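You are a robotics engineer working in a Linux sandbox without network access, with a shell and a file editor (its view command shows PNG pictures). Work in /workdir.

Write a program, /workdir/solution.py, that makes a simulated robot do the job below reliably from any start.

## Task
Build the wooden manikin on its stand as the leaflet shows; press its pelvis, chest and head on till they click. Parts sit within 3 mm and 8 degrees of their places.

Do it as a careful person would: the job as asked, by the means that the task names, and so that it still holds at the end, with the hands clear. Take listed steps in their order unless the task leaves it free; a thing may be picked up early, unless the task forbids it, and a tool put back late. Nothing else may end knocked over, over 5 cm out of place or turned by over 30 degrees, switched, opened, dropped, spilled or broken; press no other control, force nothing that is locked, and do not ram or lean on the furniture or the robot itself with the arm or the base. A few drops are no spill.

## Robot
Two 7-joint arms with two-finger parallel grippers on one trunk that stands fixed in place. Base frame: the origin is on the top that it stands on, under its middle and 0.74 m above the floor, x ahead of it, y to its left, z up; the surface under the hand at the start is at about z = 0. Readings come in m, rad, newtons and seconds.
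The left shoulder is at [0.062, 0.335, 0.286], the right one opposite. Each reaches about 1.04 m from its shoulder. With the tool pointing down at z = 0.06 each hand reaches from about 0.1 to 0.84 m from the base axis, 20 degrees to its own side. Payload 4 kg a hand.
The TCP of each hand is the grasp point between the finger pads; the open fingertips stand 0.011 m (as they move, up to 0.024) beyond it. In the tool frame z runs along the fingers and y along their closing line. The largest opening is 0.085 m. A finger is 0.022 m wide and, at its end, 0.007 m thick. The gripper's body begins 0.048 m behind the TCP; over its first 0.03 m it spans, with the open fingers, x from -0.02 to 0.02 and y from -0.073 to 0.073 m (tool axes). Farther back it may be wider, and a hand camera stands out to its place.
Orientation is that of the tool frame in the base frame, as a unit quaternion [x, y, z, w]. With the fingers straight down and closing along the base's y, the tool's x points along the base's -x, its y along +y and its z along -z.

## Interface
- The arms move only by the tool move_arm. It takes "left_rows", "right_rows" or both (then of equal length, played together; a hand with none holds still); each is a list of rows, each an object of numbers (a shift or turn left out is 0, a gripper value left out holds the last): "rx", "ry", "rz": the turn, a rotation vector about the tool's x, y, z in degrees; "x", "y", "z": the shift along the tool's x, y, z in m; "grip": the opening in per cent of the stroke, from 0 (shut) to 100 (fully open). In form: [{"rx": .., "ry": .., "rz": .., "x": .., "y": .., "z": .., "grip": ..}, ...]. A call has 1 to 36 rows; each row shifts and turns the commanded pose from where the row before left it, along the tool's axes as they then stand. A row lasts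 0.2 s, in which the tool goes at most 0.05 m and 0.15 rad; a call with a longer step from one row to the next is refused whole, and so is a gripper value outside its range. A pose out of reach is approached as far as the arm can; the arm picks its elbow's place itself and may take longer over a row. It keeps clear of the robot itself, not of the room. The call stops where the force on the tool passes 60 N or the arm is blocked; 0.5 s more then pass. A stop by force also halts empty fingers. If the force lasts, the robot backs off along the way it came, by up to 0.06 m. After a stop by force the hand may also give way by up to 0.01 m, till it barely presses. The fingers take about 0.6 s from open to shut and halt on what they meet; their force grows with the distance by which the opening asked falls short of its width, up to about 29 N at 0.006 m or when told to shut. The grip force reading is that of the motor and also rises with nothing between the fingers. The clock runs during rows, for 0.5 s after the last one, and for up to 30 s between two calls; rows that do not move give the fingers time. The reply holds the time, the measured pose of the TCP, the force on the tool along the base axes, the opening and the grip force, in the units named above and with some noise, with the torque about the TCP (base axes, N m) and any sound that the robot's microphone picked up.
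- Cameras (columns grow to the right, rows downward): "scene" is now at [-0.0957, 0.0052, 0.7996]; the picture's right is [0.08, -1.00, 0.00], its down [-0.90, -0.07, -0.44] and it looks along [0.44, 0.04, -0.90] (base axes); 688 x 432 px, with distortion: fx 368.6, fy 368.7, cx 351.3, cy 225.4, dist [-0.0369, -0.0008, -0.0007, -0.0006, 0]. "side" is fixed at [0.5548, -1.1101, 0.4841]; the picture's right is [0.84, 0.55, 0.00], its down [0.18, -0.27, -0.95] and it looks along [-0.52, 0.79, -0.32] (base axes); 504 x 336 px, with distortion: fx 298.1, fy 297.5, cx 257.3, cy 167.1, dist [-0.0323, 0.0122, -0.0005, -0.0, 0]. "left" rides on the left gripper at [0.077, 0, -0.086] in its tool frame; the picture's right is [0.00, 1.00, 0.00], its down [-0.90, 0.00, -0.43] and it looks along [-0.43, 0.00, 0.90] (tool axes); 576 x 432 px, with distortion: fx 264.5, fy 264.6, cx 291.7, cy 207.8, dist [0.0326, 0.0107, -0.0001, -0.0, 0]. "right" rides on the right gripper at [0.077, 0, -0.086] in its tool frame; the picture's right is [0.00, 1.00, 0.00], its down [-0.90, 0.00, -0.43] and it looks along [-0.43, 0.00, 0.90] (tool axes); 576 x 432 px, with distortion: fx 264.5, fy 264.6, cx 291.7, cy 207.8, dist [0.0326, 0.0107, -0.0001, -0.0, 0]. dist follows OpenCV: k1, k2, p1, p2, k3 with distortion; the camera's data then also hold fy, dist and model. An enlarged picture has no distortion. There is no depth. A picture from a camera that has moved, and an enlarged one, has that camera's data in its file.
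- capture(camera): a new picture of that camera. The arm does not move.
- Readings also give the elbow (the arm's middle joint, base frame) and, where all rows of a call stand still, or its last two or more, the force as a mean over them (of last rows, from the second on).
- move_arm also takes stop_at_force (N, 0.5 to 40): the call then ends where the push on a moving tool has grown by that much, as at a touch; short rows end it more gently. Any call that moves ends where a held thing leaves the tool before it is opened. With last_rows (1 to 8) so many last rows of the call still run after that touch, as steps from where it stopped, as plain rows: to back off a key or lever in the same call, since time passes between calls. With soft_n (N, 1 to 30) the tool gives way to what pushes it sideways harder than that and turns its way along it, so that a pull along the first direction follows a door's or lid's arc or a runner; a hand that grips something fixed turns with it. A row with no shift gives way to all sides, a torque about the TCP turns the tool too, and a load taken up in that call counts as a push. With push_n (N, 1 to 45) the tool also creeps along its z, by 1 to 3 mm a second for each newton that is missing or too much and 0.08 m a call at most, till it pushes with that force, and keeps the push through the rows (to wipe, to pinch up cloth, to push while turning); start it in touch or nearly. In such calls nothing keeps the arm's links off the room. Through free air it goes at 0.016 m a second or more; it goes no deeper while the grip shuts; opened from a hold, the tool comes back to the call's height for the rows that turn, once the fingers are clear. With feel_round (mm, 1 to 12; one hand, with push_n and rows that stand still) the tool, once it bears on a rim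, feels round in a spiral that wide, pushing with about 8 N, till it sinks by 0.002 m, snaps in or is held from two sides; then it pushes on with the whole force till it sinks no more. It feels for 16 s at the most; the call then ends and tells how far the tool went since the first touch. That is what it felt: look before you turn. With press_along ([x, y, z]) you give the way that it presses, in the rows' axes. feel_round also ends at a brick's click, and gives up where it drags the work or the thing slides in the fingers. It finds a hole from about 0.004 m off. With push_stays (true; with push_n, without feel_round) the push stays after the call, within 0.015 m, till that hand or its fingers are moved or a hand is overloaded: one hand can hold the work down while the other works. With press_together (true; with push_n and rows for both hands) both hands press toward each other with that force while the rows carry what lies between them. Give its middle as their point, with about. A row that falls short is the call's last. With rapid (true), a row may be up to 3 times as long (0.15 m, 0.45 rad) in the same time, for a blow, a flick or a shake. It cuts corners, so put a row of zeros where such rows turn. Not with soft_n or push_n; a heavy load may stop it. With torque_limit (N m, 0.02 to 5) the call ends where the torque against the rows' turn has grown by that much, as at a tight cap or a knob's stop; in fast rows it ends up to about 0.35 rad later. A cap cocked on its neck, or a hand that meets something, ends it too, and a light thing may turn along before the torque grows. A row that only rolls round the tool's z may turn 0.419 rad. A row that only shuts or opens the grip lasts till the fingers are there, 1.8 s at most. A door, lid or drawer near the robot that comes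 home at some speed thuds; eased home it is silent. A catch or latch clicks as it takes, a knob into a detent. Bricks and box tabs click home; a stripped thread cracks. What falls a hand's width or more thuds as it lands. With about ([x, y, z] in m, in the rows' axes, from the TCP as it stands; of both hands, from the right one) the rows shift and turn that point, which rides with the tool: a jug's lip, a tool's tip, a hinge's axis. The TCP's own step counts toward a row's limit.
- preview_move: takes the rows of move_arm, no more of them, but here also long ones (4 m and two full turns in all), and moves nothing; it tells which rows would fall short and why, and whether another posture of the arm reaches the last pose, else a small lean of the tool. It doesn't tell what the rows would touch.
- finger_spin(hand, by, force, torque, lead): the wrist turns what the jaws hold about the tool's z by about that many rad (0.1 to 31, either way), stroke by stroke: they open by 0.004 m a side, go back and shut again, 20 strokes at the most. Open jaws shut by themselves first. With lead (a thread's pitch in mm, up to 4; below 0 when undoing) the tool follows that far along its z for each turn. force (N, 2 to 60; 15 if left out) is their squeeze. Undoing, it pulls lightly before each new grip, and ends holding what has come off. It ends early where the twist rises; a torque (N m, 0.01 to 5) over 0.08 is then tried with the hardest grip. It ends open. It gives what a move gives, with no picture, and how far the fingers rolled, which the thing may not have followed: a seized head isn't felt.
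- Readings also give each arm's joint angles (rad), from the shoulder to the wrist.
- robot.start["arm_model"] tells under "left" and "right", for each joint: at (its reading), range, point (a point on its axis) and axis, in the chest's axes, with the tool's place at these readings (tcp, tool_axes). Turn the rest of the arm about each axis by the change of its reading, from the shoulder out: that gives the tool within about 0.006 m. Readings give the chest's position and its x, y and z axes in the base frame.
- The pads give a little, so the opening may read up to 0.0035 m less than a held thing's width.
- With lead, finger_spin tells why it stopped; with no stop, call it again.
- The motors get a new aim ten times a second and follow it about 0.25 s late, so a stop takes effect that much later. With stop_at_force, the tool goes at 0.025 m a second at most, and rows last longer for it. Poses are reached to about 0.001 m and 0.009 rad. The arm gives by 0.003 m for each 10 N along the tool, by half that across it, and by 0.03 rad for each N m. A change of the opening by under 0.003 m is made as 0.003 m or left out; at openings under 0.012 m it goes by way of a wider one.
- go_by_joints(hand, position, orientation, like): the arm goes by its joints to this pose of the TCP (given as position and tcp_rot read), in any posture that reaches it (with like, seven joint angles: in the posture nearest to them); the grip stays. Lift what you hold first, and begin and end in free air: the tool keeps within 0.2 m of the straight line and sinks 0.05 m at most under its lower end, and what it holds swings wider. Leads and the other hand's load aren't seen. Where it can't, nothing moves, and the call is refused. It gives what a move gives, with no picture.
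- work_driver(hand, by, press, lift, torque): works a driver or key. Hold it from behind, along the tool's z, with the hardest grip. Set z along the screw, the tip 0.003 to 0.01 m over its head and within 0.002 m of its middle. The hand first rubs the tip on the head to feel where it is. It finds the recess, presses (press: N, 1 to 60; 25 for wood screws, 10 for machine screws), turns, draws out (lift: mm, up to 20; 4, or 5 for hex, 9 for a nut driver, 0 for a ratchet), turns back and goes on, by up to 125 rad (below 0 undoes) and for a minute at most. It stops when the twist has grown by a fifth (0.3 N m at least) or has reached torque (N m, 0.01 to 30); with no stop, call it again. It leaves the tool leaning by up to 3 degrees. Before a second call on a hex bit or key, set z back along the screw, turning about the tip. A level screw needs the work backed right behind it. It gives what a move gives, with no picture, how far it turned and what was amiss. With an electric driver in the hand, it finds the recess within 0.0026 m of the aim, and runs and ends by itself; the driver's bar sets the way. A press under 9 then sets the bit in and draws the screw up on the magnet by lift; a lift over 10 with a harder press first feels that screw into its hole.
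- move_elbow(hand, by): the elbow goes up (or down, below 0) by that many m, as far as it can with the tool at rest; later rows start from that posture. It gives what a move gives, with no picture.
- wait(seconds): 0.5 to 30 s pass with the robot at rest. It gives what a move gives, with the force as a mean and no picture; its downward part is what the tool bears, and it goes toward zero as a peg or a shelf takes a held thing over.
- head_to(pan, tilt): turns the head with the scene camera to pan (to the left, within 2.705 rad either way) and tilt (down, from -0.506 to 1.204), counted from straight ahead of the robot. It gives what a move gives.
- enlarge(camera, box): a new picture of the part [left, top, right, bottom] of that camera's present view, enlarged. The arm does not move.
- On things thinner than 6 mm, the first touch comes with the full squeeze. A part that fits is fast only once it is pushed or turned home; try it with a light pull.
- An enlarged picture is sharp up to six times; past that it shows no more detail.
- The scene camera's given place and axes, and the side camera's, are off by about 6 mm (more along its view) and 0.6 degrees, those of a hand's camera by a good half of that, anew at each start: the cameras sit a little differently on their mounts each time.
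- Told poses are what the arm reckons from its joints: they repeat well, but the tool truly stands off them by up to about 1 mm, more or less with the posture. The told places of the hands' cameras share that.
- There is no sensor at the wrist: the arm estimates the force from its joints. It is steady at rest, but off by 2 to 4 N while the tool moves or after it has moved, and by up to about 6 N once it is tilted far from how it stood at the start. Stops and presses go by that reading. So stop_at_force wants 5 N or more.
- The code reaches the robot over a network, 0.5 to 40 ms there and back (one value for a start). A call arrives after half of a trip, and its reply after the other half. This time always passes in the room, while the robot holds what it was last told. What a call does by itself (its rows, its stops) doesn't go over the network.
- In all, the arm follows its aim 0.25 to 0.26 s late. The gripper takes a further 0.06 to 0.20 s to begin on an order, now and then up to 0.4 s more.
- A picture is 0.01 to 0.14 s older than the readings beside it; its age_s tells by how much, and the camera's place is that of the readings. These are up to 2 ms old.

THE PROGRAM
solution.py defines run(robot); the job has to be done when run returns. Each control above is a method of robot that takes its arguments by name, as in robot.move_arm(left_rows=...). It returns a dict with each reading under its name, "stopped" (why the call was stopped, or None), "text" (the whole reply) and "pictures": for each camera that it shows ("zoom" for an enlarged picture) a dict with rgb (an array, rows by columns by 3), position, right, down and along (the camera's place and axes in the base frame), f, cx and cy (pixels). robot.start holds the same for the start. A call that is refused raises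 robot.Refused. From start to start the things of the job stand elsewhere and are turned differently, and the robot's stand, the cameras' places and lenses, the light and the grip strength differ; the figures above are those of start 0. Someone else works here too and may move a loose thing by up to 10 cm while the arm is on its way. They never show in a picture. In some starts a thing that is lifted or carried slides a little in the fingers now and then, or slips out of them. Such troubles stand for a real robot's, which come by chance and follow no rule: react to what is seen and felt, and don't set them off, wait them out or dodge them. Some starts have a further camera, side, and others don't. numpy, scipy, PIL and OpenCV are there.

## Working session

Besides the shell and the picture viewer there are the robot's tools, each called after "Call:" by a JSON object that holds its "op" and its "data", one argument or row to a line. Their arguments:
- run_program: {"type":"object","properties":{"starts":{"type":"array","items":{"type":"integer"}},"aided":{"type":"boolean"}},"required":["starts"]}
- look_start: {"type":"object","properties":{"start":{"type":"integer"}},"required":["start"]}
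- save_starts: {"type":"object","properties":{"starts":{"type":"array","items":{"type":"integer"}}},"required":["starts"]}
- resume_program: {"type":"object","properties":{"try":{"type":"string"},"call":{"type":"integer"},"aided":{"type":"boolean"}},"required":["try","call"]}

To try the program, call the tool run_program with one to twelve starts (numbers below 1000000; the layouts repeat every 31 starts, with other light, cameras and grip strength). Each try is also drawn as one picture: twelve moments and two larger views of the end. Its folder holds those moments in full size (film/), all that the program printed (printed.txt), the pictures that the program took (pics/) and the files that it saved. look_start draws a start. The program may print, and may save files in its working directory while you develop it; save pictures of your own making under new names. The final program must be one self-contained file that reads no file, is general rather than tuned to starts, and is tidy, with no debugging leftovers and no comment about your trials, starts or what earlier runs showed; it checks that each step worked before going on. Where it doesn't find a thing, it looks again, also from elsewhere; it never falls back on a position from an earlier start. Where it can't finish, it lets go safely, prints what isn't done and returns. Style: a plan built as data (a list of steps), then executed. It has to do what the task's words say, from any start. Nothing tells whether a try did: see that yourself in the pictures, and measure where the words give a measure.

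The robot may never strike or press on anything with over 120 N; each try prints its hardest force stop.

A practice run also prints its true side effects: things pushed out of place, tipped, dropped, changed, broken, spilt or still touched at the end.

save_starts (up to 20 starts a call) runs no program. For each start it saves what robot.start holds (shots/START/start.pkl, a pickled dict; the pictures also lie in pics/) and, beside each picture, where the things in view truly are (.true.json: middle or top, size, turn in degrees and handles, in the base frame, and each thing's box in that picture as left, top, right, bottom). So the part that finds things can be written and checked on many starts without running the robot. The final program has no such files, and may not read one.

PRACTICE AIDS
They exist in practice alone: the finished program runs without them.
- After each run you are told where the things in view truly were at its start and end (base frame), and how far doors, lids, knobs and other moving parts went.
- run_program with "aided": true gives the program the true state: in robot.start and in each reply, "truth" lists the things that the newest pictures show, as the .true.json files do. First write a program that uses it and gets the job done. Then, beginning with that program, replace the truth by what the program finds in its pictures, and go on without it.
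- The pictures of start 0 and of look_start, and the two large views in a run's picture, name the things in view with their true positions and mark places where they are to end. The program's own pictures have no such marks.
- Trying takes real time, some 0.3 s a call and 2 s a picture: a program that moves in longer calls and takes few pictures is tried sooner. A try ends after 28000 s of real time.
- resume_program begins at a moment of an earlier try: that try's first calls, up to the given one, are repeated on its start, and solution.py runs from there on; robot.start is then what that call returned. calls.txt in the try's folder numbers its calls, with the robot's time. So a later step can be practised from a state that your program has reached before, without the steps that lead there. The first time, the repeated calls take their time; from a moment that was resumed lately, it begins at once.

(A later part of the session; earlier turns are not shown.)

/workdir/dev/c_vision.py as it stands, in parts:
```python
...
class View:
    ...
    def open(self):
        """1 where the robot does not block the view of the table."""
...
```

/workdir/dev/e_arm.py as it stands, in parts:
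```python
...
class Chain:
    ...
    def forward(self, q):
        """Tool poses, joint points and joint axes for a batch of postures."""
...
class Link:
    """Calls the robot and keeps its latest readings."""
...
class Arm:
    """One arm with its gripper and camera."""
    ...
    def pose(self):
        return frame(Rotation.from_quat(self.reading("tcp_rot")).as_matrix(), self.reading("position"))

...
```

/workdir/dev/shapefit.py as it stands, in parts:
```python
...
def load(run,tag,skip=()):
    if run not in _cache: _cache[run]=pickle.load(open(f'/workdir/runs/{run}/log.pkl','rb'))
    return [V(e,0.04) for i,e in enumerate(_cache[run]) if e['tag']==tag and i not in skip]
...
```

```bash
cd /workdir; cat dev/b_shapes.py
```

```text
from a_base import *


# ---------------------------------------------------------------- shapes (given in mm)

def loft(rings, power=2.0, count=40):
    """Corners of a convex body through level rings (z, half width[, half depth[, middle's y]])."""
    angle = np.arange(count) * 2 * np.pi / count
    x, y = (np.sign(v) * np.abs(v) ** (2 / power) for v in (np.cos(angle), np.sin(angle)))
    filled = [tuple(ring) + (ring[1], 0)[len(ring) - 2:] for ring in rings]
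    return np.concatenate([np.c_[a * x, b * y + middle, np.full(count, z)] for z, a, b, middle in filled])


def ball(middle, radius, low, high):
    angles = np.linspace(*np.arcsin(np.clip((np.array([low, high]) - middle) / radius, -0.99, 0.99)), 9)
    return loft(np.c_[middle + radius * np.sin(angles), radius * np.cos(angles)], count=32)


def round_peg(low, high, chamfer=1.2):
    return loft([(low, 2.95), (high - chamfer, 2.95), (high, 2.95 - chamfer)], count=20)


def square_peg(low, high, half):
    return loft([(low, half), (high - 0.3, half), (high, half - 0.3)], power=16, count=16)


def along_x(rings):
    return loft(rings)[:, ::-1]


def surface(pieces, spacing=0.002):
    """Points spread over the faces of convex pieces."""
    found = []
    for corners in pieces:
        faces = ConvexHull(corners).equations
        spans = [np.arange(low - spacing / 2, high + spacing, spacing) for low, high in zip(corners.min(0), corners.max(0))]
        grid = np.stack(np.meshgrid(*spans), -1).reshape(-1, 3)
        height = grid @ faces[:, :3].T + faces[:, 3]
        nearest, height = height.argmax(1), height.max(1)
        points = (grid - height[:, None] * faces[nearest, :3])[np.abs(height) < 0.6 * spacing]
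        found.append(points[(points @ faces[:, :3].T + faces[:, 3]).max(1) < 0.1 * spacing])
    return np.concatenate(found)


@dataclass
class Hold:
    """A way to pinch a part: the pads' middle lies between two points, and they close along an axis."""
    start: tuple
    end: tuple
    closing: tuple = None       # None: any way across the part's own z
    cost: float = 0.0


class Kind:
    """A sort of part. Its origin is the mouth of its socket, and its z points up once it is seated."""

    def __init__(self, name, pieces, holds, rests, turns=1, play=0.3):
        self.name, self.holds = name, holds
        self.turns = turns          # how many turns about its z look alike; 0 for all
        self.play = play * MM       # how far off its peg it may come down
        self.rests = [unit(down) for down in rests]
        self.pieces = [piece * MM for piece in pieces]
        self.corners = np.concatenate(self.pieces)
        self.middle = (self.corners.min(0) + self.corners.max(0)) / 2
        self.radius = norm(self.corners - self.middle).max()

    @cached_property
    def skin(self):
        return surface(self.pieces)

    @cached_property
    def balls(self):
        """Few small spheres that stand for the part while it is carried."""
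        _, first = np.unique(np.round(self.skin / 0.007), axis=0, return_index=True)
        return np.c_[self.skin[first], np.full(len(first), 0.0005)]


def lying(tilt, ways):
    """Downward directions, in a part's own axes, when its z is tilted by so many degrees."""
    return [rot(EZ, way * DEG) @ rot(EX, tilt * DEG) @ -EZ for way in ways]


UPRIGHT = [-EZ]
FOOT = Kind(
    "foot",
    [loft([(0, 8.5, 18.9, -9.6), (3, 8.85, 19.7, -9.5), (6.5, 8.6, 17.7, -8.3), (11, 7, 12.4, -5.4), (14, 4.6, 7.2, -1)], 2.5),
     ball(17.5, 7.4, 11.5, 22), round_peg(22, 32)],
    [Hold((0, -16, 4.5), (0, -6, 4.5), EX), Hold((0, 0, 17.5), (0, 0, 17.5), None, 2.0)],
    UPRIGHT + lying(97, (90, -90)))
SHIN = Kind(
    "shin",
    [loft([(0, 6.6), (29.5, 9.5), (38.1, 10.15), (45.5, 9.6), (53.5, 8.1)]), ball(55.7, 8.85, 52, 61), round_peg(61, 71)],
    [Hold((0, 0, 34), (0, 0, 43))], UPRIGHT + lying(87, (0,)) + lying(101, (0,)), turns=0, play=0.8)
THIGH = Kind(
    "thigh",
    [loft([(0, 8.2), (28, 11.05), (41.5, 11.8), (49.3, 11.05), (55.8, 9.15)]), ball(57.4, 9.35, 54, 63), round_peg(63, 71, 2)],
    [Hold((0, 0, 34), (0, 0, 43))], UPRIGHT + lying(87, (0,)) + lying(101, (0,)), turns=0, play=0.8)
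PELVIS = Kind(
    "pelvis",
    [loft([(0, 25.95, 14.25), (4, 28.95, 15.95), (12, 28.95, 15.95), (23, 25.95, 14.3), (31, 21, 11.55), (33, 16.9, 9.45)], 2.6, 56),
     square_peg(33, 63, 3)],
    [Hold((0, 0, 8), (0, 0, 10), EX), Hold((0, 0, 8), (0, 0, 10), EY)],
    UPRIGHT + lying(99, (0,)) + lying(111, (0,)) + lying(100, (90,)), turns=2, play=0.5)
WAIST = Kind(
    "waist", [ball(9.1, 15.3, 0, 18.2)], [Hold((0, 0, 9), (0, 0, 9))],
    UPRIGHT + lying(33, (0,)) + lying(80, (0,)), turns=0, play=0.4)
CHEST = Kind(
    "chest",
    [loft([(0, 15.75, 9.6), (4, 19.8, 12.1), (20, 24.85, 15.1), (36, 27.9, 16.75), (46, 26.8, 16), (53, 19.85, 12.05)], 2.6, 56),
     ball(55.15, 7.8, 53, 60), round_peg(60, 71)]
    + [piece + (side * 38, 0, 0) for side in (1, -1)
       for piece in (ball(38, 8.9, 29, 38), square_peg(38, 46.5, 2.6), along_x([(-side * 14, 4.05), (-side * 4, 4.05)]) + 33 * EZ)],
    [Hold((0, 0, 12), (0, 0, 19), EX), Hold((0, 0, 34), (0, 0, 42), EY), Hold((0, 0, 56), (0, 0, 56), EX, 2.0)],
    UPRIGHT + lying(84, (0,)) + lying(100, (0,)), turns=2)
HEAD = Kind(
    "head", [loft([(0, 6.45), (4, 9.45), (12, 12.75), (24, 14.75), (33, 13.8), (40, 9.8), (43.5, 4), (44, 0.5)])],
    [Hold((0, 0, 23), (0, 0, 26))], UPRIGHT + lying(80, (0,)) + lying(97, (0,)), turns=0, play=0.8)
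UPPER_ARM = Kind(
    "upper arm",
    [loft([(0, 8.9), (5, 8.8), (9.4, 7.8), (13.6, 3.9)]),
     along_x([(8, 5.45), (14, 7.4), (25.9, 8.1), (40.6, 7.2), (50.5, 5.65)]) @ rot(EY, 19.1 * DEG).T + 11.3 * EZ,
     ball(-4.3, 8.3, -12.6, 1.1) + 55 * EX, round_peg(1.1, 11) + 55 * EX],
    [Hold((19, 0, 4.7), (29, 0, 1.3), rot(axis, roll * DEG) @ EY, abs(roll) / 60)
     for axis in [rot(EY, 19.1 * DEG) @ EX] for roll in range(-75, 91, 15)],
    [rot(EX, roll * DEG) @ rot(EY, 12 * DEG * np.cos(roll * DEG)) @ -EZ for roll in range(0, 360, 45)])
FOREARM = Kind(
    "forearm",
    [loft([(0, 6.55), (11.8, 7.55), (22.4, 7.15), (40.3, 4.9)]), ball(44, 5.1, 40.3, 48),
     loft([(47.1, 4.1, 1.95), (53.9, 7.1, 3.4), (62.8, 7.55, 3.6), (71.8, 6, 2.85), (76, 3, 1.4)])],
    [Hold((0, 0, 16), (0, 0, 24)), Hold((0, 0, 59), (0, 0, 65), EY, 0.5)],
    UPRIGHT + lying(90, (0, 90)), turns=2, play=0.8)
KINDS = (FOOT, SHIN, THIGH, PELVIS, WAIST, CHEST, HEAD, UPPER_ARM, FOREARM)

# The stand's origin is the foot of its rod; the toes point along its -y.
STAND_HEIGHT, STAND_RADIUS, BOARD_HEIGHT = 0.010, 0.055, 0.014
STAND = Kind("stand", [loft([(-10, 55), (0, 55)]), loft([(0, 2), (162, 2)], count=12)]
             + [square_peg(0, 6.5, 2.35) + side * 17 * EX for side in (1, -1)], [], [])
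SOLE_MARKS = np.array([loft([(0.1, 10.65, 23.65, -11)], count=72) + side * 17 * EX for side in (1, -1)]) * MM


def finger_reach(gap):
    """How far the fingertips stand beyond the TCP."""
    return np.sqrt(0.0575 ** 2 - (gap / 2 - 0.0057) ** 2) - 0.033


def hand_balls(gap):
    """Spheres (x, y, z, radius) that cover the gripper and its camera, in the tool's axes."""
    pad, tip = gap / 2 / MM, finger_reach(gap) / MM
    swing = np.arcsin(37 / 57.5) - np.arcsin((pad - 5.7) / 57.5)
    knuckle = (30.6 + 31.8 * np.cos(swing - 0.13), -84 + 31.8 * np.sin(swing - 0.13))
    finger = [(x, pad + 3.7, tip - back, 3.9) for x in (-7.3, -2.4, 2.4, 7.3) for back in (3.8, 8.5, 13.5, 19, 25, 31)]
    finger += [(x, pad + y, tip - 1.3, 1.3) for x in (-9.7, 9.7) for y in (1.3, 5.7)]
    finger += [(x, pad + y, tip - back, r) for x in (-6, 6) for y, back, r in ((7, 22, 6.5), (10, 32, 8.5), (15, 42, 10))]
    finger += [(x, y, z, 8.5) for x in (-11, 11) for y, z in np.linspace((pad + 7.2, tip - 44.5), (12.7, -77.5), 4)]
    finger += [(x, y, z, 10) for x in (-6, 6) for y, z in np.linspace((pad + 25, tip - 51), knuckle, 4)]
    body = [(0, 0, -70, 20), (0, 23, -84, 24), (0, -23, -84, 24), (0, 0, -118, 44), (80, 0, -96, 22), (55, 0, -112, 15)]
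    body += [(0, 0, z, 48) for z in range(-150, -300, -35)]
    body += [(-39, y, z, 16) for y in (-9, 9) for z in (-90, -106)]
    body += [(x, y, -148, 21) for x in (42, 63) for y in (-28, 0, 28)]
    finger = np.array(finger)
    return np.concatenate([finger, finger * (1, -1, 1, 1), body]) * MM


def carried_balls(kind, grip):
    return np.c_[apply(grip, kind.balls[:, :3]), kind.balls[:, 3]]
```

```bash
cd /workdir; cat dev/c_vision.py
```

```text
from b_shapes import *


# ---------------------------------------------------------------- measuring in pictures

@dataclass(eq=False)
class Body:
    """A thing of some kind at a pose."""
    kind: Kind
    pose: np.ndarray

    @property
    def middle(self):
        return place(self.pose, self.kind.middle)

    @property
    def skin(self):
        return apply(self.pose, self.kind.skin)


def told_pose(picture):
    axes = np.c_[picture["right"], picture["down"], picture["along"]]
    return frame(Rotation.from_matrix(axes).as_matrix(), picture["position"])


def sample(image, pixels):
    pixels = np.asarray(pixels, np.float32)
    return cv2.remap(image, pixels[..., 0], pixels[..., 1], cv2.INTER_LINEAR, borderMode=cv2.BORDER_REPLICATE)


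def hidden(eye, points, balls, margin=0.0015):
    """Which points lie behind one of the spheres, as seen from the eye."""
    to, radii = balls[:, :3] - eye, balls[:, 3] + margin
    outside = norm(to) > radii + 0.01
    to, radii = to[outside], radii[outside]
    along = unit(points - eye) @ to.T
    crossed = np.sum(to ** 2, 1) - along ** 2 < radii ** 2
    return (crossed & (along > 0) & (along - radii < norm(points - eye)[:, None])).any(1)


class View:
    """An undistorted picture, where it was taken from, and the spheres that may have stood in its way."""

    def __init__(self, picture, pose, tint, screens):
        self.rgb, self.focal, self.centre = picture["rgb"], picture["f"], np.array([picture["cx"], picture["cy"]])
        self.pose, self.tint, self.screens = pose, tint, screens
        self.size = np.array(self.rgb.shape[1::-1])

    @property
    def channels(self):
        return cv2.split(cv2.GaussianBlur(self.rgb.astype(np.float32), (0, 0), 0.8))

    @cached_property
    def light(self):
        return np.log(sum(self.channels) / 3 + 8)

    @property
    def hues(self):
        """Red against blue and red against green, counted from the table's colour."""
        red, green, blue = (np.log(channel + 8) for channel in self.channels)
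        return red - blue - np.float32(self.tint[0]), red - green - np.float32(self.tint[1])

    @cached_property
    def wood(self):
        glare = np.clip((self.channels[0] - 225) / 25, 0, 1)
        return np.clip((self.hues[0] * (1 + glare) - 0.12) / 0.32, 0, 1)

    @cached_property
    def warmth(self):
        red, _, blue = self.channels
        return red - blue * np.float32(np.exp(self.tint[0] + 0.05))

    @cached_property
    def open(self):
        """1 where the robot does not block the view of the table."""
        pixels = np.stack(np.meshgrid(*(np.linspace(0, n - 1, n // 6) for n in self.size)), -1)
        rays = np.c_[(pixels.reshape(-1, 2) - self.centre) / self.focal, np.ones(pixels.size // 2)] @ self.pose[:3, :3].T
        eye = self.pose[:3, 3]
        blocked = hidden(eye, eye + rays * (eye[2] / np.maximum(-rays[:, 2:], 0.05)), self.screens, 0.003)
        blocked = cv2.resize(blocked.reshape(pixels.shape[:2]).astype(np.float32), tuple(self.size))
        return (blocked < 0.05).astype(np.float32)

    def project(self, points):
        local = apply(inverse(self.pose), points)
        return local[..., :2] / np.maximum(local[..., 2:], 0.01) * self.focal + self.centre

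    def shows(self, points, border=5):
        pixels = self.project(points)
        return ((pixels > border) & (pixels < self.size - 1 - border)).all(-1)

    def pixel_size(self, point):
        return abs(place(inverse(self.pose), point)[2]) / self.focal

    def flatten(self, image, grid, height):
        """The image as it lies on a level plane; 0 outside the picture."""
        camera = np.array([[self.focal, 0, self.centre[0]], [0, self.focal, self.centre[1]], [0, 0, 1]])
        plane = np.array([[0, grid.step, grid.low[0]], [grid.step, 0, grid.low[1]], [0, 0, height], [0, 0, 1]])
        return cv2.warpPerspective(image, camera @ inverse(self.pose)[:3] @ plane, grid.shape[::-1],
                                   flags=cv2.INTER_LINEAR | cv2.WARP_INVERSE_MAP)

    def silhouette(self, bodies):
        mask = np.zeros(self.rgb.shape[:2], np.uint8)
        for body in bodies:
            if self.shows(body.middle[None], -body.kind.radius / self.pixel_size(body.middle))[0]:
                for piece in body.kind.pieces:
                    hull = cv2.convexHull(self.project(apply(body.pose, piece)).astype(np.float32))
                    cv2.fillConvexPoly(mask, np.round(hull * 16).astype(np.int32), 1, shift=4)
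        return mask


class Grid:
    """A level raster: rows run along x, columns along y."""

    def __init__(self, low, high, step):
        self.low, self.step = np.array(low[:2]), step
        self.shape = tuple(int(n) + 1 for n in (np.array(high[:2]) - self.low) / step)

    def point(self, cells):
        return self.low + np.asarray(cells) * self.step


def outline(view, body, covered):
    """Points of a part's outline and their outward normals in the picture, where no wood lies beside them."""
    points, normals = [], []
    spacing = max(2.5, 0.0008 / view.pixel_size(body.middle))
    for piece in body.kind.pieces:
        corners = apply(body.pose, piece)
        pixels = view.project(corners)
        ring = cv2.convexHull(pixels.astype(np.float32), returnPoints=False)[:, 0]
        ring = np.r_[ring, ring[0]]
        sides = np.diff(pixels[ring], axis=0)
        run = np.r_[0, np.cumsum(norm(sides))]
        at = np.arange(spacing / 2, min(run[-1], 4000), spacing)
        side = np.searchsorted(run, at) - 1
        share = ((at - run[side]) / (run[side + 1] - run[side]))[:, None]
        points.append(corners[ring[side]] * (1 - share) + corners[ring[side + 1]] * share)
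        normals.append(unit(sides[side])[:, ::-1] * (1, -1))
    points, normals = np.concatenate(points), np.concatenate(normals)
    if not len(points):
        return points, normals
    beside = view.project(points)[:, None] + normals[:, None] * np.array([2.5, 5])[:, None]
    free = sample(covered | view.silhouette([body]), beside).max(1) == 0
    return points[free], normals[free]


def wood_edges(view, pixels, normals, reach):
    """How far along each normal the wood ends, and whether it does so within reach."""
    steps = np.arange(-reach - 5, reach + 6)
    probes = pixels[:, None] + steps[:, None] * normals[:, None]
    wood, warmth = sample(view.wood, probes), sample(view.warmth, probes)
    drop, slope = wood[:, 3:-7] - wood[:, 7:-3], warmth[:, :-2] - warmth[:, 2:]
    each = np.arange(len(pixels))
    rough = np.argmax(drop - 0.25 * np.abs(steps[5:-5]) / reach, 1)
    near = rough[:, None] + np.arange(1, 8)
    best = near[each, np.argmax(slope[each[:, None], near], 1)]
    before, peak, after = (slope[each, best + i] for i in (-1, 0, 1))
    fine = np.clip(0.5 * (before - after) / np.minimum(before - 2 * peak + after, -1e-6), -1, 1)
    return steps[best + 1] + fine, (drop[each, rough] > 0.4) & (peak > 3)


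def mark_outline(view, stand, covered):
    """Points and normals of the two white soles drawn on the stand, where no part lies on them."""
    points = apply(stand.pose, SOLE_MARKS)
    pixels = view.project(points)
    normals = unit(np.roll(pixels, -1, 1) - np.roll(pixels, 1, 1))[..., ::-1] * (1, -1)
    free = sample(cv2.dilate(covered, np.ones((7, 7), np.uint8)), pixels) == 0
    return points[free], normals[free]


def white_lines(view, pixels, normals, reach):
    """How far along each normal a thin bright line lies, and whether there is one within reach."""
    flank = 8
    steps = np.arange(-2 * reach - flank, 2 * reach + flank + 1) / 2
    light = sample(view.light, pixels[:, None] + steps[:, None] * normals[:, None])
    ridge = light[:, flank:-flank] - np.maximum(light[:, :-2 * flank], light[:, 2 * flank:])
    each, best, height = np.arange(len(pixels)), ridge.argmax(1) + flank, ridge.max(1)
    around = best[:, None] + np.arange(-flank, flank + 1)
    weight = np.maximum(light[each[:, None], around] - (light[each, best] - 0.6 * height)[:, None], 1e-9)
    return np.sum(weight * steps[around], 1) / weight.sum(1), height > 0.15


def spread(shift_mm, turn_deg):
    return np.r_[np.broadcast_to(shift_mm, 3) * MM, np.broadcast_to(turn_deg, 3) * DEG]


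@dataclass
class Fit:
    bodies: list
    counts: np.ndarray          # outline points in sight, for each view and body
    hits: np.ndarray            # those of them that lie on an edge in the picture
    covariance: np.ndarray

    def support(self, index=0):
        return self.hits[:, index].sum() / max(self.counts[:, index].sum(), 1)

    def doubt(self, index=0):
        """The standard deviations of a body's shift and turn."""
        return np.sqrt(np.diag(self.covariance)[6 * index:6 * index + 6])


def fit(views, bodies, spreads, others=(), reach=0.004, rounds=7):
    """Moves the bodies, and each camera a little, till their outlines lie on the edges in the pictures."""
    now, cameras = [copy(body) for body in bodies], [copy(view) for view in views]
    prior = 1 / np.concatenate(list(spreads) + [spread(0.4, 0.04)] * len(views)) ** 2
    covered = [view.silhouette(others) for view in views]
    counts, hits = np.zeros((2, len(views), len(bodies)))
    for width in np.geomspace(reach, 0.0008, rounds - 1).tolist() + [0.0008]:
        moved = np.concatenate([offset(a.pose, b.pose) for a, b in zip(now + cameras, list(bodies) + list(views))])
        square, pull = np.diag(prior), -prior * moved
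        for v, view in enumerate(cameras):
            for b, body in enumerate(now):
                trace, search = (mark_outline, white_lines) if body.kind is STAND else (outline, wood_edges)
                beside = [other for other in now if other is not body and other.kind is not STAND]
                points, normals = trace(view, body, covered[v] | view.silhouette(beside))
                seen = view.shows(points) & ~hidden(view.pose[:3, 3], points, view.screens)
                points, normals, counts[v, b], hits[v, b] = points[seen], normals[seen], seen.sum(), 0
                if len(points) < 4:
                    continue
                pixel = view.pixel_size(body.middle)
                span = int(np.clip(width / pixel, 2, 60))
                gaps, found = search(views[v], view.project(points), normals, span)
                hits[v, b] = np.sum(found & (np.abs(gaps) < max(1.0, 0.0004 / pixel)))
                scale = max(0.5, 0.00012 / pixel, span / 5)
                weights = found / (1 + (gaps / scale) ** 2) / (2 * scale) ** 2
                local = apply(inverse(view.pose), points)
                slope = np.c_[normals, -np.sum(normals * local[:, :2], 1) / local[:, 2]] * view.focal / local[:, 2:]
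                slope = slope @ view.pose[:3, :3].T
                rate = np.c_[slope, np.cross(points - body.pose[:3, 3], slope),
                             -slope, -np.cross(points - view.pose[:3, 3], slope)]
                columns = np.r_[6 * b + np.arange(6), 6 * (len(bodies) + v) + np.arange(6)]
                square[np.ix_(columns, columns)] += rate.T @ (rate * weights[:, None])
                pull[columns] += rate.T @ (weights * gaps)
        for thing, step in zip(now + cameras, np.linalg.solve(square, pull).reshape(-1, 6)):
            thing.pose = nudged(thing.pose, step)
    return Fit(now, counts, hits, np.linalg.inv(square))


def match_marks(view, guess, turns):
    """The stand's pose from its white soles, looked for within 3 cm of a guess; None if they aren't there."""
    grid = Grid(guess[:3, 3] - 0.075, guess[:3, 3] + 0.075, 0.0005)
    ridges = cv2.morphologyEx(view.flatten(view.light, grid, STAND_HEIGHT), cv2.MORPH_TOPHAT, np.ones((7, 7), np.uint8))
    ridges = cv2.GaussianBlur(np.minimum(ridges, 0.5), (0, 0), 2)
    best = (0, None)
    for turn in turns:
        pose = frame(rot(EZ, turn) @ guess[:3, :3])
        pattern = np.zeros((181, 181), np.float32)
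        cv2.polylines(pattern, np.round(apply(pose, SOLE_MARKS)[..., 1::-1] / grid.step + 90).astype(np.int32), True, 1, 2)
        scores = cv2.matchTemplate(ridges, cv2.GaussianBlur(pattern, (0, 0), 2), cv2.TM_CCOEFF_NORMED)
        if scores.max() > best[0]:
            pose[:3, 3] = *grid.point(np.array(np.unravel_index(scores.argmax(), scores.shape)) + 90), STAND_HEIGHT
            best = (scores.max(), pose)
    if best[0] < 0.4:
        return None
    result = fit([view], [Body(STAND, best[1])], [spread(8, 2)], reach=0.003)
    return result.bodies[0].pose if result.support() > 0.6 and result.hits.sum() > 60 else None
```

```bash
cd /workdir; cat dev/e_arm.py
```

```text
from c_vision import *


# ---------------------------------------------------------------- arms

class Trouble(Exception):
    """A step did not go as it should."""


class Chain:
    """Kinematics of one arm, from the model that the robot gives."""

    def __init__(self, model, chest):
        self.low, self.high = np.array(model["range"]).T
        points, axes = apply(chest, model["point"]), unit(model["axis"]) @ chest[:3, :3].T
        self.points, self.axes = np.zeros((7, 3)), np.zeros((7, 3))
        undo = np.eye(4)
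        for i, reading in enumerate(model["at"]):
            self.points[i], self.axes[i] = place(undo, points[i]), undo[:3, :3] @ axes[i]
            back = rot(axes[i], -reading)
            undo = undo @ frame(back, points[i] - back @ points[i])
        tool = frame(Rotation.from_matrix(np.array(model["tool_axes"]).T).as_matrix(), model["tcp"])
        self.tool = undo @ chest @ tool
        self.shoulder = np.r_[self.points[0, :2], self.points[1, 2]]
        self.upper, self.fore, self.wrist = np.diff(np.r_[self.points[[1, 3, 5], 2], self.tool[2, 3]])
        self.signs = np.sign(self.axes[:, 1] + self.axes[:, 2])

    def forward(self, q):
        """Tool poses, joint points and joint axes for a batch of postures."""
        pose = np.broadcast_to(np.eye(4), q.shape[:-1] + (4, 4))
        points, axes = [], []
        for i in range(7):
            points.append(place(pose, self.points[i]))
            axes.append(pose[..., :3, :3] @ self.axes[i])
            turn = rot(self.axes[i], q[..., i])
            pose = pose @ frame(turn, self.points[i] - turn @ self.points[i])
        return pose @ self.tool, np.stack(points, -2), np.stack(axes, -2)

    def postures(self, tools, swivels):
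        """Closed-form postures (poses, choices, 7) for the given elbow swivels; NaN where out of reach."""
        def split(m, sign):
            return (np.arctan2(sign * m[..., 1, 2], sign * m[..., 0, 2]), sign * np.arccos(np.clip(m[..., 2, 2], -1, 1)),
                    np.arctan2(sign * m[..., 2, 1], -sign * m[..., 2, 0]))
        reach = tools[:, :3, 3] - self.wrist * tools[:, :3, 2] - self.shoulder
        cosine = (norm(reach) ** 2 - self.upper ** 2 - self.fore ** 2) / (2 * self.upper * self.fore)
        elbow = np.where(np.abs(cosine) < 1, np.arccos(np.clip(cosine, -1, 1)), np.nan)
        lean = angle_between(reach, EZ) - np.arctan2(self.fore * np.sin(elbow), self.upper + self.fore * np.cos(elbow))
        upright = rot(EZ, np.arctan2(reach[:, 1], reach[:, 0])) @ rot(EY, lean)
        upper = rot(unit(reach)[:, None], swivels) @ upright[:, None]
        wrist = np.swapaxes(upper @ rot(EY, elbow)[:, None], -1, -2) @ (tools[:, None, :3, :3] @ self.tool[:3, :3].T)
        elbow = np.broadcast_to(elbow[:, None], upper.shape[:2])
        found = [np.stack(split(upper, a) + (elbow,) + split(wrist, b), -1) for a in (1, -1) for b in (1, -1)]
        return np.concatenate(found, 1) * self.signs

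    def solve(self, tools, q, rounds=3):
        """The postures next to q that reach the poses, and by how much they miss them."""
        for i in range(rounds + 1):
            now, points, axes = self.forward(q)
            spin = np.cross(now[..., :3, :3], tools[..., :3, :3], axis=-2).sum(-1) / 2
            miss = np.concatenate([tools[..., :3, 3] - now[..., :3, 3], 0.3 * spin], -1)
            if i == rounds:
                return q, norm(miss)
            rate = np.concatenate([np.cross(axes, now[..., None, :3, 3] - points), 0.3 * axes], -1)
            square = np.swapaxes(rate, -1, -2) @ rate + 1e-4 * np.eye(6)
            q = q + np.clip((rate @ np.linalg.solve(square, miss[..., None]))[..., 0], -0.4, 0.4)

    def slack(self, q):
        """How far the postures are from the nearest joint limit."""
        return np.nan_to_num(np.minimum(q - self.low, self.high - q).min(-1), nan=-1)


class Obstacles:
    """What a moving arm must keep off: boxes (pose, half sizes), spheres and points."""

    def __init__(self, boxes, balls, points):
        self.boxes = [(inverse(pose), np.asarray(half)) for pose, half in boxes]
        self.balls = balls
        self.tree = cKDTree(points)

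    def gap(self, centres, radii):
        """The least free distance round each set of spheres, counted up to 3 cm."""
        flat = centres.reshape(-1, 3)
        radii = np.broadcast_to(radii, centres.shape[:-1]).ravel()
        near = np.empty(len(flat))
        for group, bound in ((radii < 0.012, 0.042), (radii >= 0.012, 0.09)):
            near[group] = self.tree.query(flat[group], distance_upper_bound=bound)[0]
        for back, half in self.boxes:
            beyond = np.abs(flat @ back[:3, :3].T + back[:3, 3]) - half
            near = np.minimum(near, norm(np.maximum(beyond, 0)) + np.minimum(beyond.max(1), 0))
        near = np.minimum(near, (cdist(flat, self.balls[:, :3]) - self.balls[:, 3]).min(1))
        return np.minimum((near - radii).reshape(centres.shape[:-1]).min(-1), 0.03)

    def gap_at(self, tools, balls):
        return self.gap(apply(tools, balls[..., :3]), balls[..., 3])


class Link:
    """Calls the robot and keeps its latest readings."""

    def __init__(self, robot):
        self.robot, self.state = robot, dict(robot.start)

    def call(self, control, **arguments):
        try:
            reply = getattr(self.robot, control)(**arguments)
        except self.robot.Refused as refusal:
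            raise Trouble(f"{control} was refused: {refusal}") from None
        self.state.update(reply)
        return reply


class Camera:
    """One of the robot's cameras."""

    def __init__(self, link, name):
        self.link, self.name, self.lens = link, name, link.robot.start["pictures"][name]
        self.size = np.array(self.lens["rgb"].shape[1::-1])
        self.tint = np.zeros(2)

    def box_round(self, pose, points, margin=8):
        """The part of the raw picture in which the points show, or None."""
        local = apply(inverse(pose), points)
        rays = local[:, :2] / np.maximum(local[:, 2:], 0.01)
        squares = np.minimum(np.sum(rays ** 2, 1, keepdims=True), 2)
        bend = np.ravel(self.lens.get("dist", (0, 0)))
        pixels = rays * (1 + bend[0] * squares + bend[1] * squares ** 2) * self.lens["f"] + (self.lens["cx"], self.lens["cy"])
        middle, half = (pixels.max(0) + pixels.min(0)) / 2, np.maximum(np.ptp(pixels, axis=0) / 2 + margin, self.size / 12)
        low, high = np.maximum(middle - half, 0), np.minimum(middle + half, self.size)
        return np.r_[low, high] if (high - low > 24).all() else None

    def quarters(self):
        return [np.r_[corner, corner + self.size / 2] for corner in np.array([(0, 0), (1, 0), (0, 1), (1, 1)]) * self.size / 2]

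    def enlarge(self, box):
        return self.link.call("enlarge", camera=self.name, box=[int(edge) for edge in box])["pictures"]["zoom"]


TOLD_MOUNT = frame(rot(EY, -np.arcsin(0.43)) @ rot(EZ, np.pi / 2), (0.077, 0, -0.086))
SWIVELS = np.arange(-60, 61, 20) * DEG
JOINT_WEIGHTS = np.array([1.0, 1.0, 0.8, 0.8, 0.5, 0.6, 0.35])
FULL_GAP = 0.085


class Arm:
    """One arm with its gripper and camera."""

    def __init__(self, link, hand, rng):
        start = link.robot.start
        self.link, self.hand, self.rng = link, hand, rng
        self.chain = Chain(start["arm_model"][hand], frame(np.array(start["chest axes"]).T, start["chest position"]))
        self.camera, self.mount = Camera(link, hand), TOLD_MOUNT
        self.column = np.array([(*self.chain.shoulder[:2], z, 0.058) for z in np.linspace(0.02, self.chain.shoulder[2], 8)])
        self.home = np.array([-np.sign(self.chain.shoulder[1]) * 1.2, -0.05, 0, 1.6, 0, 1.4, np.pi / 2])
        self.aim = self.pose        # the pose last asked for
        self.load = None            # the part in the fingers, posed in the tool's axes
        self.pin = np.eye(4)

    def reading(self, name):
        return np.array(self.link.state[f"{self.hand}_{name}"])

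    @property
    def pose(self):
        return frame(Rotation.from_quat(self.reading("tcp_rot")).as_matrix(), self.reading("position"))

    @property
    def joints(self):
        return self.reading("joint angles")

    @property
    def gap(self):
        return float(self.reading("finger_gap"))

    @property
    def force(self):
        return self.reading("contact_force")

    @property
    def carried(self):
        return Body(self.load.kind, self.pose @ self.load.pose)

    def exact_pose(self, afresh=False):
        """The tool's pose by the camera's told place, which has no noise; good for small differences."""
        told = told_pose(self.link.call("capture", camera=self.hand)["pictures"][self.hand]) @ inverse(TOLD_MOUNT)
        if afresh:
            self.pin = self.pose @ inverse(told)
        return self.pin @ told

    # Where the arm's links are, and which postures serve.

    def tool_balls(self):
        balls = hand_balls(self.gap)
        return balls if self.load is None else np.concatenate([balls, carried_balls(self.load.kind, self.load.pose)])

    def link_balls(self, points):
        share = np.linspace(0, 1, 7)[:, None]
        return np.concatenate([points[..., None, a, :] * (1 - share) + points[..., None, a + 2, :] * share for a in (1, 3)], -2)

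    def balls(self, joints=None):
        """Spheres that cover the arm, as it stands or in another posture."""
        tool, points, _ = self.chain.forward(self.joints if joints is None else joints)
        hand, links = hand_balls(self.gap), self.link_balls(points)
        return np.concatenate([np.c_[apply(self.pose if joints is None else tool, hand[:, :3]), hand[:, 3]],
                               np.c_[links, np.full(len(links), 0.058)], self.column])

    def clearance(self, postures, obstacles, balls):
        tools, points, _ = self.chain.forward(postures)
        hand, links = apply(tools, balls[:, :3]), self.link_balls(points)
        few = np.r_[np.flatnonzero(balls[:, 3] > 0.012), np.arange(0, len(balls), 6)]
        own = np.concatenate([links[:, :7], np.broadcast_to(self.column[:, :3], (len(links), 8, 3))], 1)
        own = (norm(hand[:, few, None] - own[:, None]) - balls[few, 3:] - 0.065).min((1, 2))
        return np.minimum.reduce([obstacles.gap(hand, balls[:, 3]), obstacles.gap(links[:, 1:], 0.06), own])

    def strain(self, postures):
        """How awkward the postures are."""
        return (0.4 * np.abs(postures[..., 2]) + 0.15 * np.abs(postures[..., 4])
                + 3 * np.maximum(0.35 - self.chain.slack(postures), 0) + 3 * np.maximum(0.6 - postures[..., 3], 0))

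    def rough_postures(self, tools, near):
        """For each pose its closed-form postures and what they cost from near; inf for those that don't serve."""
        postures = self.chain.postures(tools, SWIVELS)
        cost = self.strain(postures) + 0.3 * norm((postures - near) * JOINT_WEIGHTS)
        serves = (self.chain.slack(postures) > 0.1) & (np.abs(postures[..., 2]) < 1.9) & (postures[..., 3] > 0.35)
        return postures, np.where(serves, cost, np.inf)

    def posture_for(self, tools, near, obstacles, balls, margin):
        """The best posture for the first pose from which the arm also reaches the others, or None."""
        postures, cost = (found[0] for found in self.rough_postures(tools[:1], near))
        for index in np.argsort(cost)[:4]:
            if np.isfinite(cost[index]):
                first = self.chain.solve(tools[0], postures[index])[0]
                solved, miss = self.chain.solve(tools, np.tile(first, (len(tools), 1)), 5)
                if miss.max() < 0.001 and self.chain.slack(solved).min() > 0.07 and solved[:, 3].min() > 0.3:
                    if self.clearance(solved, obstacles, balls).min() > margin:
                        return first
        return None

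    # Moves through free air.

    def route(self, goal, obstacles):
        """Postures that lead to the goal, from a road map whose edges are checked as they are needed."""
        balls, ends = self.tool_balls(), np.array([self.joints, goal])
        room = self.clearance(ends, obstacles, balls)

        def clear(postures):
            needed = (room - 0.003 + 0.06 * cdist(postures * JOINT_WEIGHTS, ends * JOINT_WEIGHTS)).min(1)
            return self.clearance(postures, obstacles, balls) > np.minimum(needed, 0.02)

        def passable(a, b):
            postures = np.linspace(a, b, int(np.abs(a - b) @ JOINT_WEIGHTS / 0.025) + 3)
            return all(clear(postures[first::3]).all() for first in range(3))

        if passable(*ends):
            return [goal]
        for scatter in (0.15, 0.3, 0.5, 0.8):
            share = np.clip(self.rng.uniform(-0.2, 1.2, (200, 1)), 0, 1)
            nodes = ends[0] + share * (ends[1] - ends[0]) + self.rng.normal(0, scatter, (200, 7))
            nodes = np.concatenate([ends, nodes[(self.chain.slack(nodes) > 0.1) & clear(nodes)]])
            places = np.c_[nodes * JOINT_WEIGHTS, 4 * self.chain.forward(nodes)[0][:, :3, 3]]
            lengths, checked = cdist(places, places) + 0.2, {}
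            while len(checked) < 70:
                before = dijkstra(lengths, indices=0, return_predecessors=True)[1]
                path = [1]
                while path[0] > 0:
                    path.insert(0, before[path[0]])
                if path[0] < 0:
                    break
                for a, b in zip(path, path[1:]):
                    if (a, b) not in checked:
                        checked[a, b] = passable(nodes[a], nodes[b])
                    if not checked[a, b]:
                        lengths[a, b] = lengths[b, a] = 0
                        break
                else:
                    return list(nodes[path[1:]])
        raise Trouble(f"the {self.hand} arm has no free way")

    def swing(self, start, goal, tool=None):
        """Goes along the straight line in the joints, in pieces that stay near a straight line in the room."""
        tools = self.chain.forward(np.linspace(start, goal, 21))[0]
        path = tools[:, :3, 3]
        if norm(path - np.linspace(path[0], path[-1], 21)).max() > 0.12 or path[:, 2].min() < path[[0, -1], 2].min() - 0.03:
            self.swing(start, (start + goal) / 2)
            return self.swing((start + goal) / 2, goal, tool)
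        self.aim = tools[-1] if tool is None else tool
        reply = self.link.call("go_by_joints", hand=self.hand, position=self.aim[:3, 3].tolist(),
                               orientation=Rotation.from_matrix(self.aim[:3, :3]).as_quat().tolist(), like=goal.tolist())
        if reply["stopped"] or norm(self.pose[:3, 3] - self.aim[:3, 3]) > 0.01:
            self.aim = self.pose
            raise Trouble(f"the {self.hand} arm was stopped on its way: {reply['stopped']}")

    def travel(self, goal, obstacles, tool=None):
        if np.abs(goal - self.joints).max() < 0.15 and tool is None:
            return
        stops = [self.joints] + self.route(goal, obstacles)
        for i in range(1, len(stops)):
            self.swing(stops[i - 1], stops[i], tool if i == len(stops) - 1 else None)

    def visit(self, tools, costs, obstacles):
        """Goes to the cheapest of the poses that can be reached, and tells which; None if there is none."""
        balls = self.tool_balls()
        costs = costs + self.rough_postures(tools, self.joints)[1].min(1)
        tries = 0
        for index in np.argsort(costs)[:150]:
            if not np.isfinite(costs[index]) or tries == 3:
                break
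            if obstacles.gap_at(tools[index], balls) > 0.025:
                posture = self.posture_for(tools[index, None], self.joints, obstacles, balls, 0.022)
                if posture is not None:
                    try:
                        self.travel(posture, obstacles, tools[index])
                        return index
                    except Trouble:
                        tries += 1
        return None

    # Straight moves and the fingers.

    def glide(self, *goals, step=0.012, rest=0, **options):
        """Goes along straight lines through the goals, and gives the reply."""
        rows = []
        for goal in goals:
            for pose in line_of(self.aim, goal, step, 4 * DEG):
                change, self.aim = inverse(self.aim) @ pose, pose
                values = np.r_[change[:3, 3], rot_vector(change[:3, :3]) / DEG]
                rows.append(dict(zip(("x", "y", "z", "rx", "ry", "rz"), values.tolist())))
        rows += [{"x": 0.0}] * rest
        for first in range(0, len(rows), 36):
            reply = self.link.call("move_arm", **{f"{self.hand}_rows": rows[first:first + 36]}, **options)
            if reply["stopped"]:
                self.aim = self.pose
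                break
        return reply

    def slide(self, *goals, **options):
        """A glide that must meet nothing."""
        reply = self.glide(*goals, **options)
        if reply["stopped"] or norm(self.pose[:3, 3] - goals[-1][:3, 3]) > 0.003:
            self.aim = self.pose
            raise Trouble(f"the {self.hand} hand did not get through: {reply['stopped']}")

    def grip(self, gap):
        share = float(np.clip(100 * gap / FULL_GAP, 0, 100))
        self.link.call("move_arm", **{f"{self.hand}_rows": [{"grip": share}, {"x": 0.0}]})
```

```bash
cd /workdir/dev; cat > /workdir/tmp/t1.py <<'E'
import sys,pickle
sys.path.insert(0,'/workdir/dev')
from e_arm import *
np.set_printoptions(precision=3,suppress=True,linewidth=150)
for s in (0,1,2,3,4,5):
    st=pickle.load(open(f'/workdir/shots/{s}/start.pkl','rb'))
    class R: start=st
    L=Link(R)
    for h in HANDS:
        a=Arm(L,h,np.random.default_rng(0))
        if s==0:
            print(h,a.chain.low,a.chain.high,a.chain.signs); print(a.chain.points); print(a.chain.axes); print(a.chain.tool)
        t,p,ax=a.chain.forward(a.joints)
        print(s,h,a.joints,t[:3,3],a.pose[:3,3],p[3], list(st['pictures']))
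E
python /workdir/tmp/t1.py; cat /workdir/dev/collect.py | head -60
```

```text
left [-3.054 -2.199 -3.054  0.035 -3.054 -2.042 -3.054] [3.054 2.199 3.054 2.531 3.054 2.042 3.054] [-1.  1.  1.  1.  1.  1.  1.]
[[0.06  0.33  0.158]
 [0.06  0.335 0.286]
 [0.06  0.342 0.496]
 [0.06  0.335 0.707]
 [0.06  0.329 0.915]
 [0.06  0.329 1.021]
 [0.06  0.329 1.188]]
[[ 0.  0. -1.]
 [-0.  1.  0.]
 [ 0. -0.  1.]
 [-0.  1. -0.]
 [ 0.  0.  1.]
 [-0.  1.  0.]
 [ 0. -0.  1.]]
[[-1.     0.     0.     0.06 ]
 [-0.    -1.    -0.     0.329]
 [ 0.    -0.     1.     1.33 ]
 [ 0.     0.     0.     1.   ]]
0 left [ 0.382  0.475 -0.353  1.408  0.164  1.288  2.396] [0.456 0.054 0.265] [0.456 0.055 0.265] [0.239 0.264 0.661] ['scene', 'right', 'left', 'side']
right [-3.054 -2.199 -3.054  0.035 -3.054 -2.042 -3.054] [3.054 2.199 3.054 2.531 3.054 2.042 3.054] [ 1.  1. -1.  1. -1.  1. -1.]
[[ 0.06  -0.33   0.158]
 [ 0.06  -0.335  0.286]
 [ 0.06  -0.342  0.496]
 [ 0.06  -0.335  0.707]
 [ 0.06  -0.329  0.915]
 [ 0.06  -0.329  1.021]
 [ 0.06  -0.329  1.188]]
[[ 0.  0.  1.]
 [ 0.  1.  0.]
 [ 0. -0. -1.]
 [-0.  1. -0.]
 [ 0. -0. -1.]
 [-0.  1. -0.]
 [ 0. -0. -1.]]
[[-1.     0.    -0.     0.06 ]
 [-0.    -1.     0.    -0.329]
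 [-0.     0.     1.     1.33 ]
 [ 0.     0.     0.     1.   ]]
0 right [ 0.494  0.403  1.037  1.676 -0.363  1.272 -2.527] [ 0.462 -0.424  0.266] [ 0.462 -0.424  0.266] [ 0.214 -0.257  0.671] ['scene', 'right', 'left', 'side']
1 left [ 0.108  0.363 -0.548  1.485  0.192  1.346  2.47 ] [0.443 0.125 0.302] [0.443 0.124 0.302] [0.206 0.32  0.68 ] ['scene', 'right', 'left', 'side']
1 right [ 2.091 -0.555  1.279  1.775  0.529  1.545  2.267] [ 0.374 -0.268  0.333] [ 0.374 -0.268  0.333] [ 0.176 -0.513  0.647] ['scene', 'right', 'left', 'side']
2 left [ 0.29   0.389 -0.384  1.379  0.145  1.401  2.468] [0.451 0.092 0.314] [0.451 0.092 0.315] [0.212 0.29  0.676] ['scene', 'right', 'left', 'side']
2 right [ 0.426  0.426  0.951  1.599 -0.358  1.302 -2.564] [ 0.483 -0.423  0.272] [ 0.483 -0.423  0.272] [ 0.226 -0.264  0.667] ['scene', 'right', 'left', 'side']
3 left [-0.229  0.443  0.567  1.314 -0.234  1.45  -2.361] [0.464 0.593 0.316] [0.464 0.593 0.316] [0.237 0.378 0.664] ['scene', 'right', 'left', 'side']
3 right [ 0.813  0.379 -0.003  1.415  0.     1.346  2.325] [0.376 0.008 0.298] [0.376 0.008 0.298] [ 0.171 -0.221  0.677] ['scene', 'right', 'left', 'side']
4 left [ 0.712  0.508  1.381  1.637 -0.504  1.421 -2.419] [0.462 0.402 0.291] [0.463 0.402 0.291] [0.226 0.201 0.65 ] ['scene', 'right', 'left', 'side']
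4 right [ 0.248  0.422 -0.476  1.405  0.194  1.356  2.414] [ 0.452 -0.084  0.297] [ 0.452 -0.084  0.296] [ 0.226 -0.294  0.671] ['scene', 'right', 'left', 'side']
5 left [-0.059  0.26  -0.574  1.609  0.145  1.316  2.606] [0.422 0.182 0.305] [0.423 0.181 0.306] [0.164 0.343 0.693] ['scene', 'right', 'left', 'side']
5 right [-0.171  0.309 -0.775  1.557  0.218  1.365  2.515] [ 0.426 -0.172  0.316] [ 0.426 -0.172  0.316] [ 0.181 -0.358  0.688] ['scene', 'right', 'left', 'side']
from kin_tmp import *
import pickle,time
np.set_printoptions(precision=3,suppress=True,linewidth=200)
CAM=frame(np.array([[0,1,0],[-0.9028,0,-0.43],[-0.43,0,0.9028]]).T,[0.077,0,-0.086])
HS=np.array([[0,s*0.047,0.0,0.017] for s in (1,-1)]+[[0,s*0.055,-0.03,0.025] for s in (1,-1)]+[[0,s*0.045,-0.065,0.035] for s in (1,-1)]+[[0,0,-0.09,0.045],[0.08,0,-0.1,0.03],[0.05,0,-0.12,0.03],[0,0,-0.15,0.07],[0,0,-0.2,0.05],[0,0,-0.25,0.05],[0,0,-0.31,0.06]])
class Rig:
    def __init__(s,robot,things,stand):
        s.robot=robot; s.r=robot.start; st=robot.start
        s.ch={h:Chain(st['arm_model'][h],frame(np.array(st['chest axes']).T,st['chest position'])) for h in HANDS}
        pts=[]
        for t in things:
            if 'leaflet' in t['name']:
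                c=t['centre']
                for a in np.linspace(0,1,20):
                    for b in np.linspace(-.23,.23,30): pts.append([c[0]-0.11+a*0.14,c[1]+b,a*0.28])
                continue
            r=max(t['size'][:2]+([t['size'][2]] if t['tilt']>30 else []))/2
            for z in np.linspace(0,t['foot_top_z'][1],6):
                for a in np.linspace(0,6.28,12): pts.append([t['centre'][0]+r*np.cos(a),t['centre'][1]+r*np.sin(a),z])
        pts+=[[*stand,z] for z in np.linspace(0,0.18,30)]
        pts+=[[x-z*0.1,y,z] for z in np.linspace(0,0.9,40) for x in (-0.06,0.05) for y in (-0.05,0.05)]
        pts+=[[x,y,0.16+max(0,x-0.45)*1.2] for x in np.linspace(0,0.6,20) for y in np.linspace(stand[1]-0.52,stand[1]-1.0,20)]
        pts+=[[0.70,y,z] for y in np.linspace(-1,1.2,100) for z in np.linspace(0,1,45)]
        s.tree=cKDTree(pts); s.log=[]
    def q(s,h): return np.array(s.r[h+'_joint angles'])
    def pose(s,h): return frame(Rotation.from_quat(s.r[h+'_tcp_rot']).as_matrix(),s.r[h+'_position'])
    def spheres(s,h,Q):
        T,P,_=s.ch[h].forward(Q)
        a=np.linspace(0,1,7)[:,None]
        C=np.concatenate([apply(T,HS[:,:3]),P[:,None,3]*(1-a)+P[:,None,5]*a,P[:,None,1]*(1-a)+P[:,None,3]*a],1)
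        return C,np.r_[HS[:,3],[0.055]*7,[0.065]*7]
    def clear(s,h,Q):
        C,R=s.spheres(h,Q)
        d=np.minimum(s.tree.query(C,distance_upper_bound=0.12)[0],C[...,2]-0.025)-R
        o='left' if h=='right' else 'right'
        Co,Ro=s.spheres(o,s.q(o)[None]); Co=Co[0]
        cols=np.array([[0.06,y,z] for y in (0.33,-0.33) for z in np.linspace(0.03,0.28,6)])
        d2=(norm(C[:,:,None]-Co)-R[:,None]-Ro).min((1,2))-0.02
        d3=(norm(C[:,:13,None]-cols)-R[:13,None]-0.06).min((1,2))
        return np.minimum(np.minimum(d.min(1),d2),d3)
    def seg(s,h,a,b):
        n=int(np.abs(a-b).max()/0.03)+2
        Q=np.linspace(a,b,n)
        if s.clear(h,Q).min()<0.005: return False
        p=s.ch[h].forward(Q)[0][:,:3,3]
        return p[:,2].min()>min(p[0,2],p[-1,2])-0.04 and norm(p-np.linspace(p[0],p[-1],n)).max()<0.17
    def ik(s,h,T):
        Q=s.ch[h].postures(T[None],np.radians(np.arange(-50,51,10)))[0]
        Q=Q[s.ch[h].slack(Q)>0.08]
        Q=Q[(Q[:,1]>0)|(abs(Q[:,0])<2)]
        if not len(Q): return Q
        Q,e=s.ch[h].solve(T,Q); Q=Q[(e<1e-3)&(s.ch[h].slack(Q)>0.05)]
        if not len(Q): return Q
        Q=Q[s.clear(h,Q)>0.012]
        return Q[np.argsort(norm(Q-s.q(h)))]
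    def go(s,h,T):
        Q=s.ik(h,T)
        if not len(Q): return False
        q0=s.q(h); rng=np.random.default_rng(0); path=None
        for q in Q[:3]:
```

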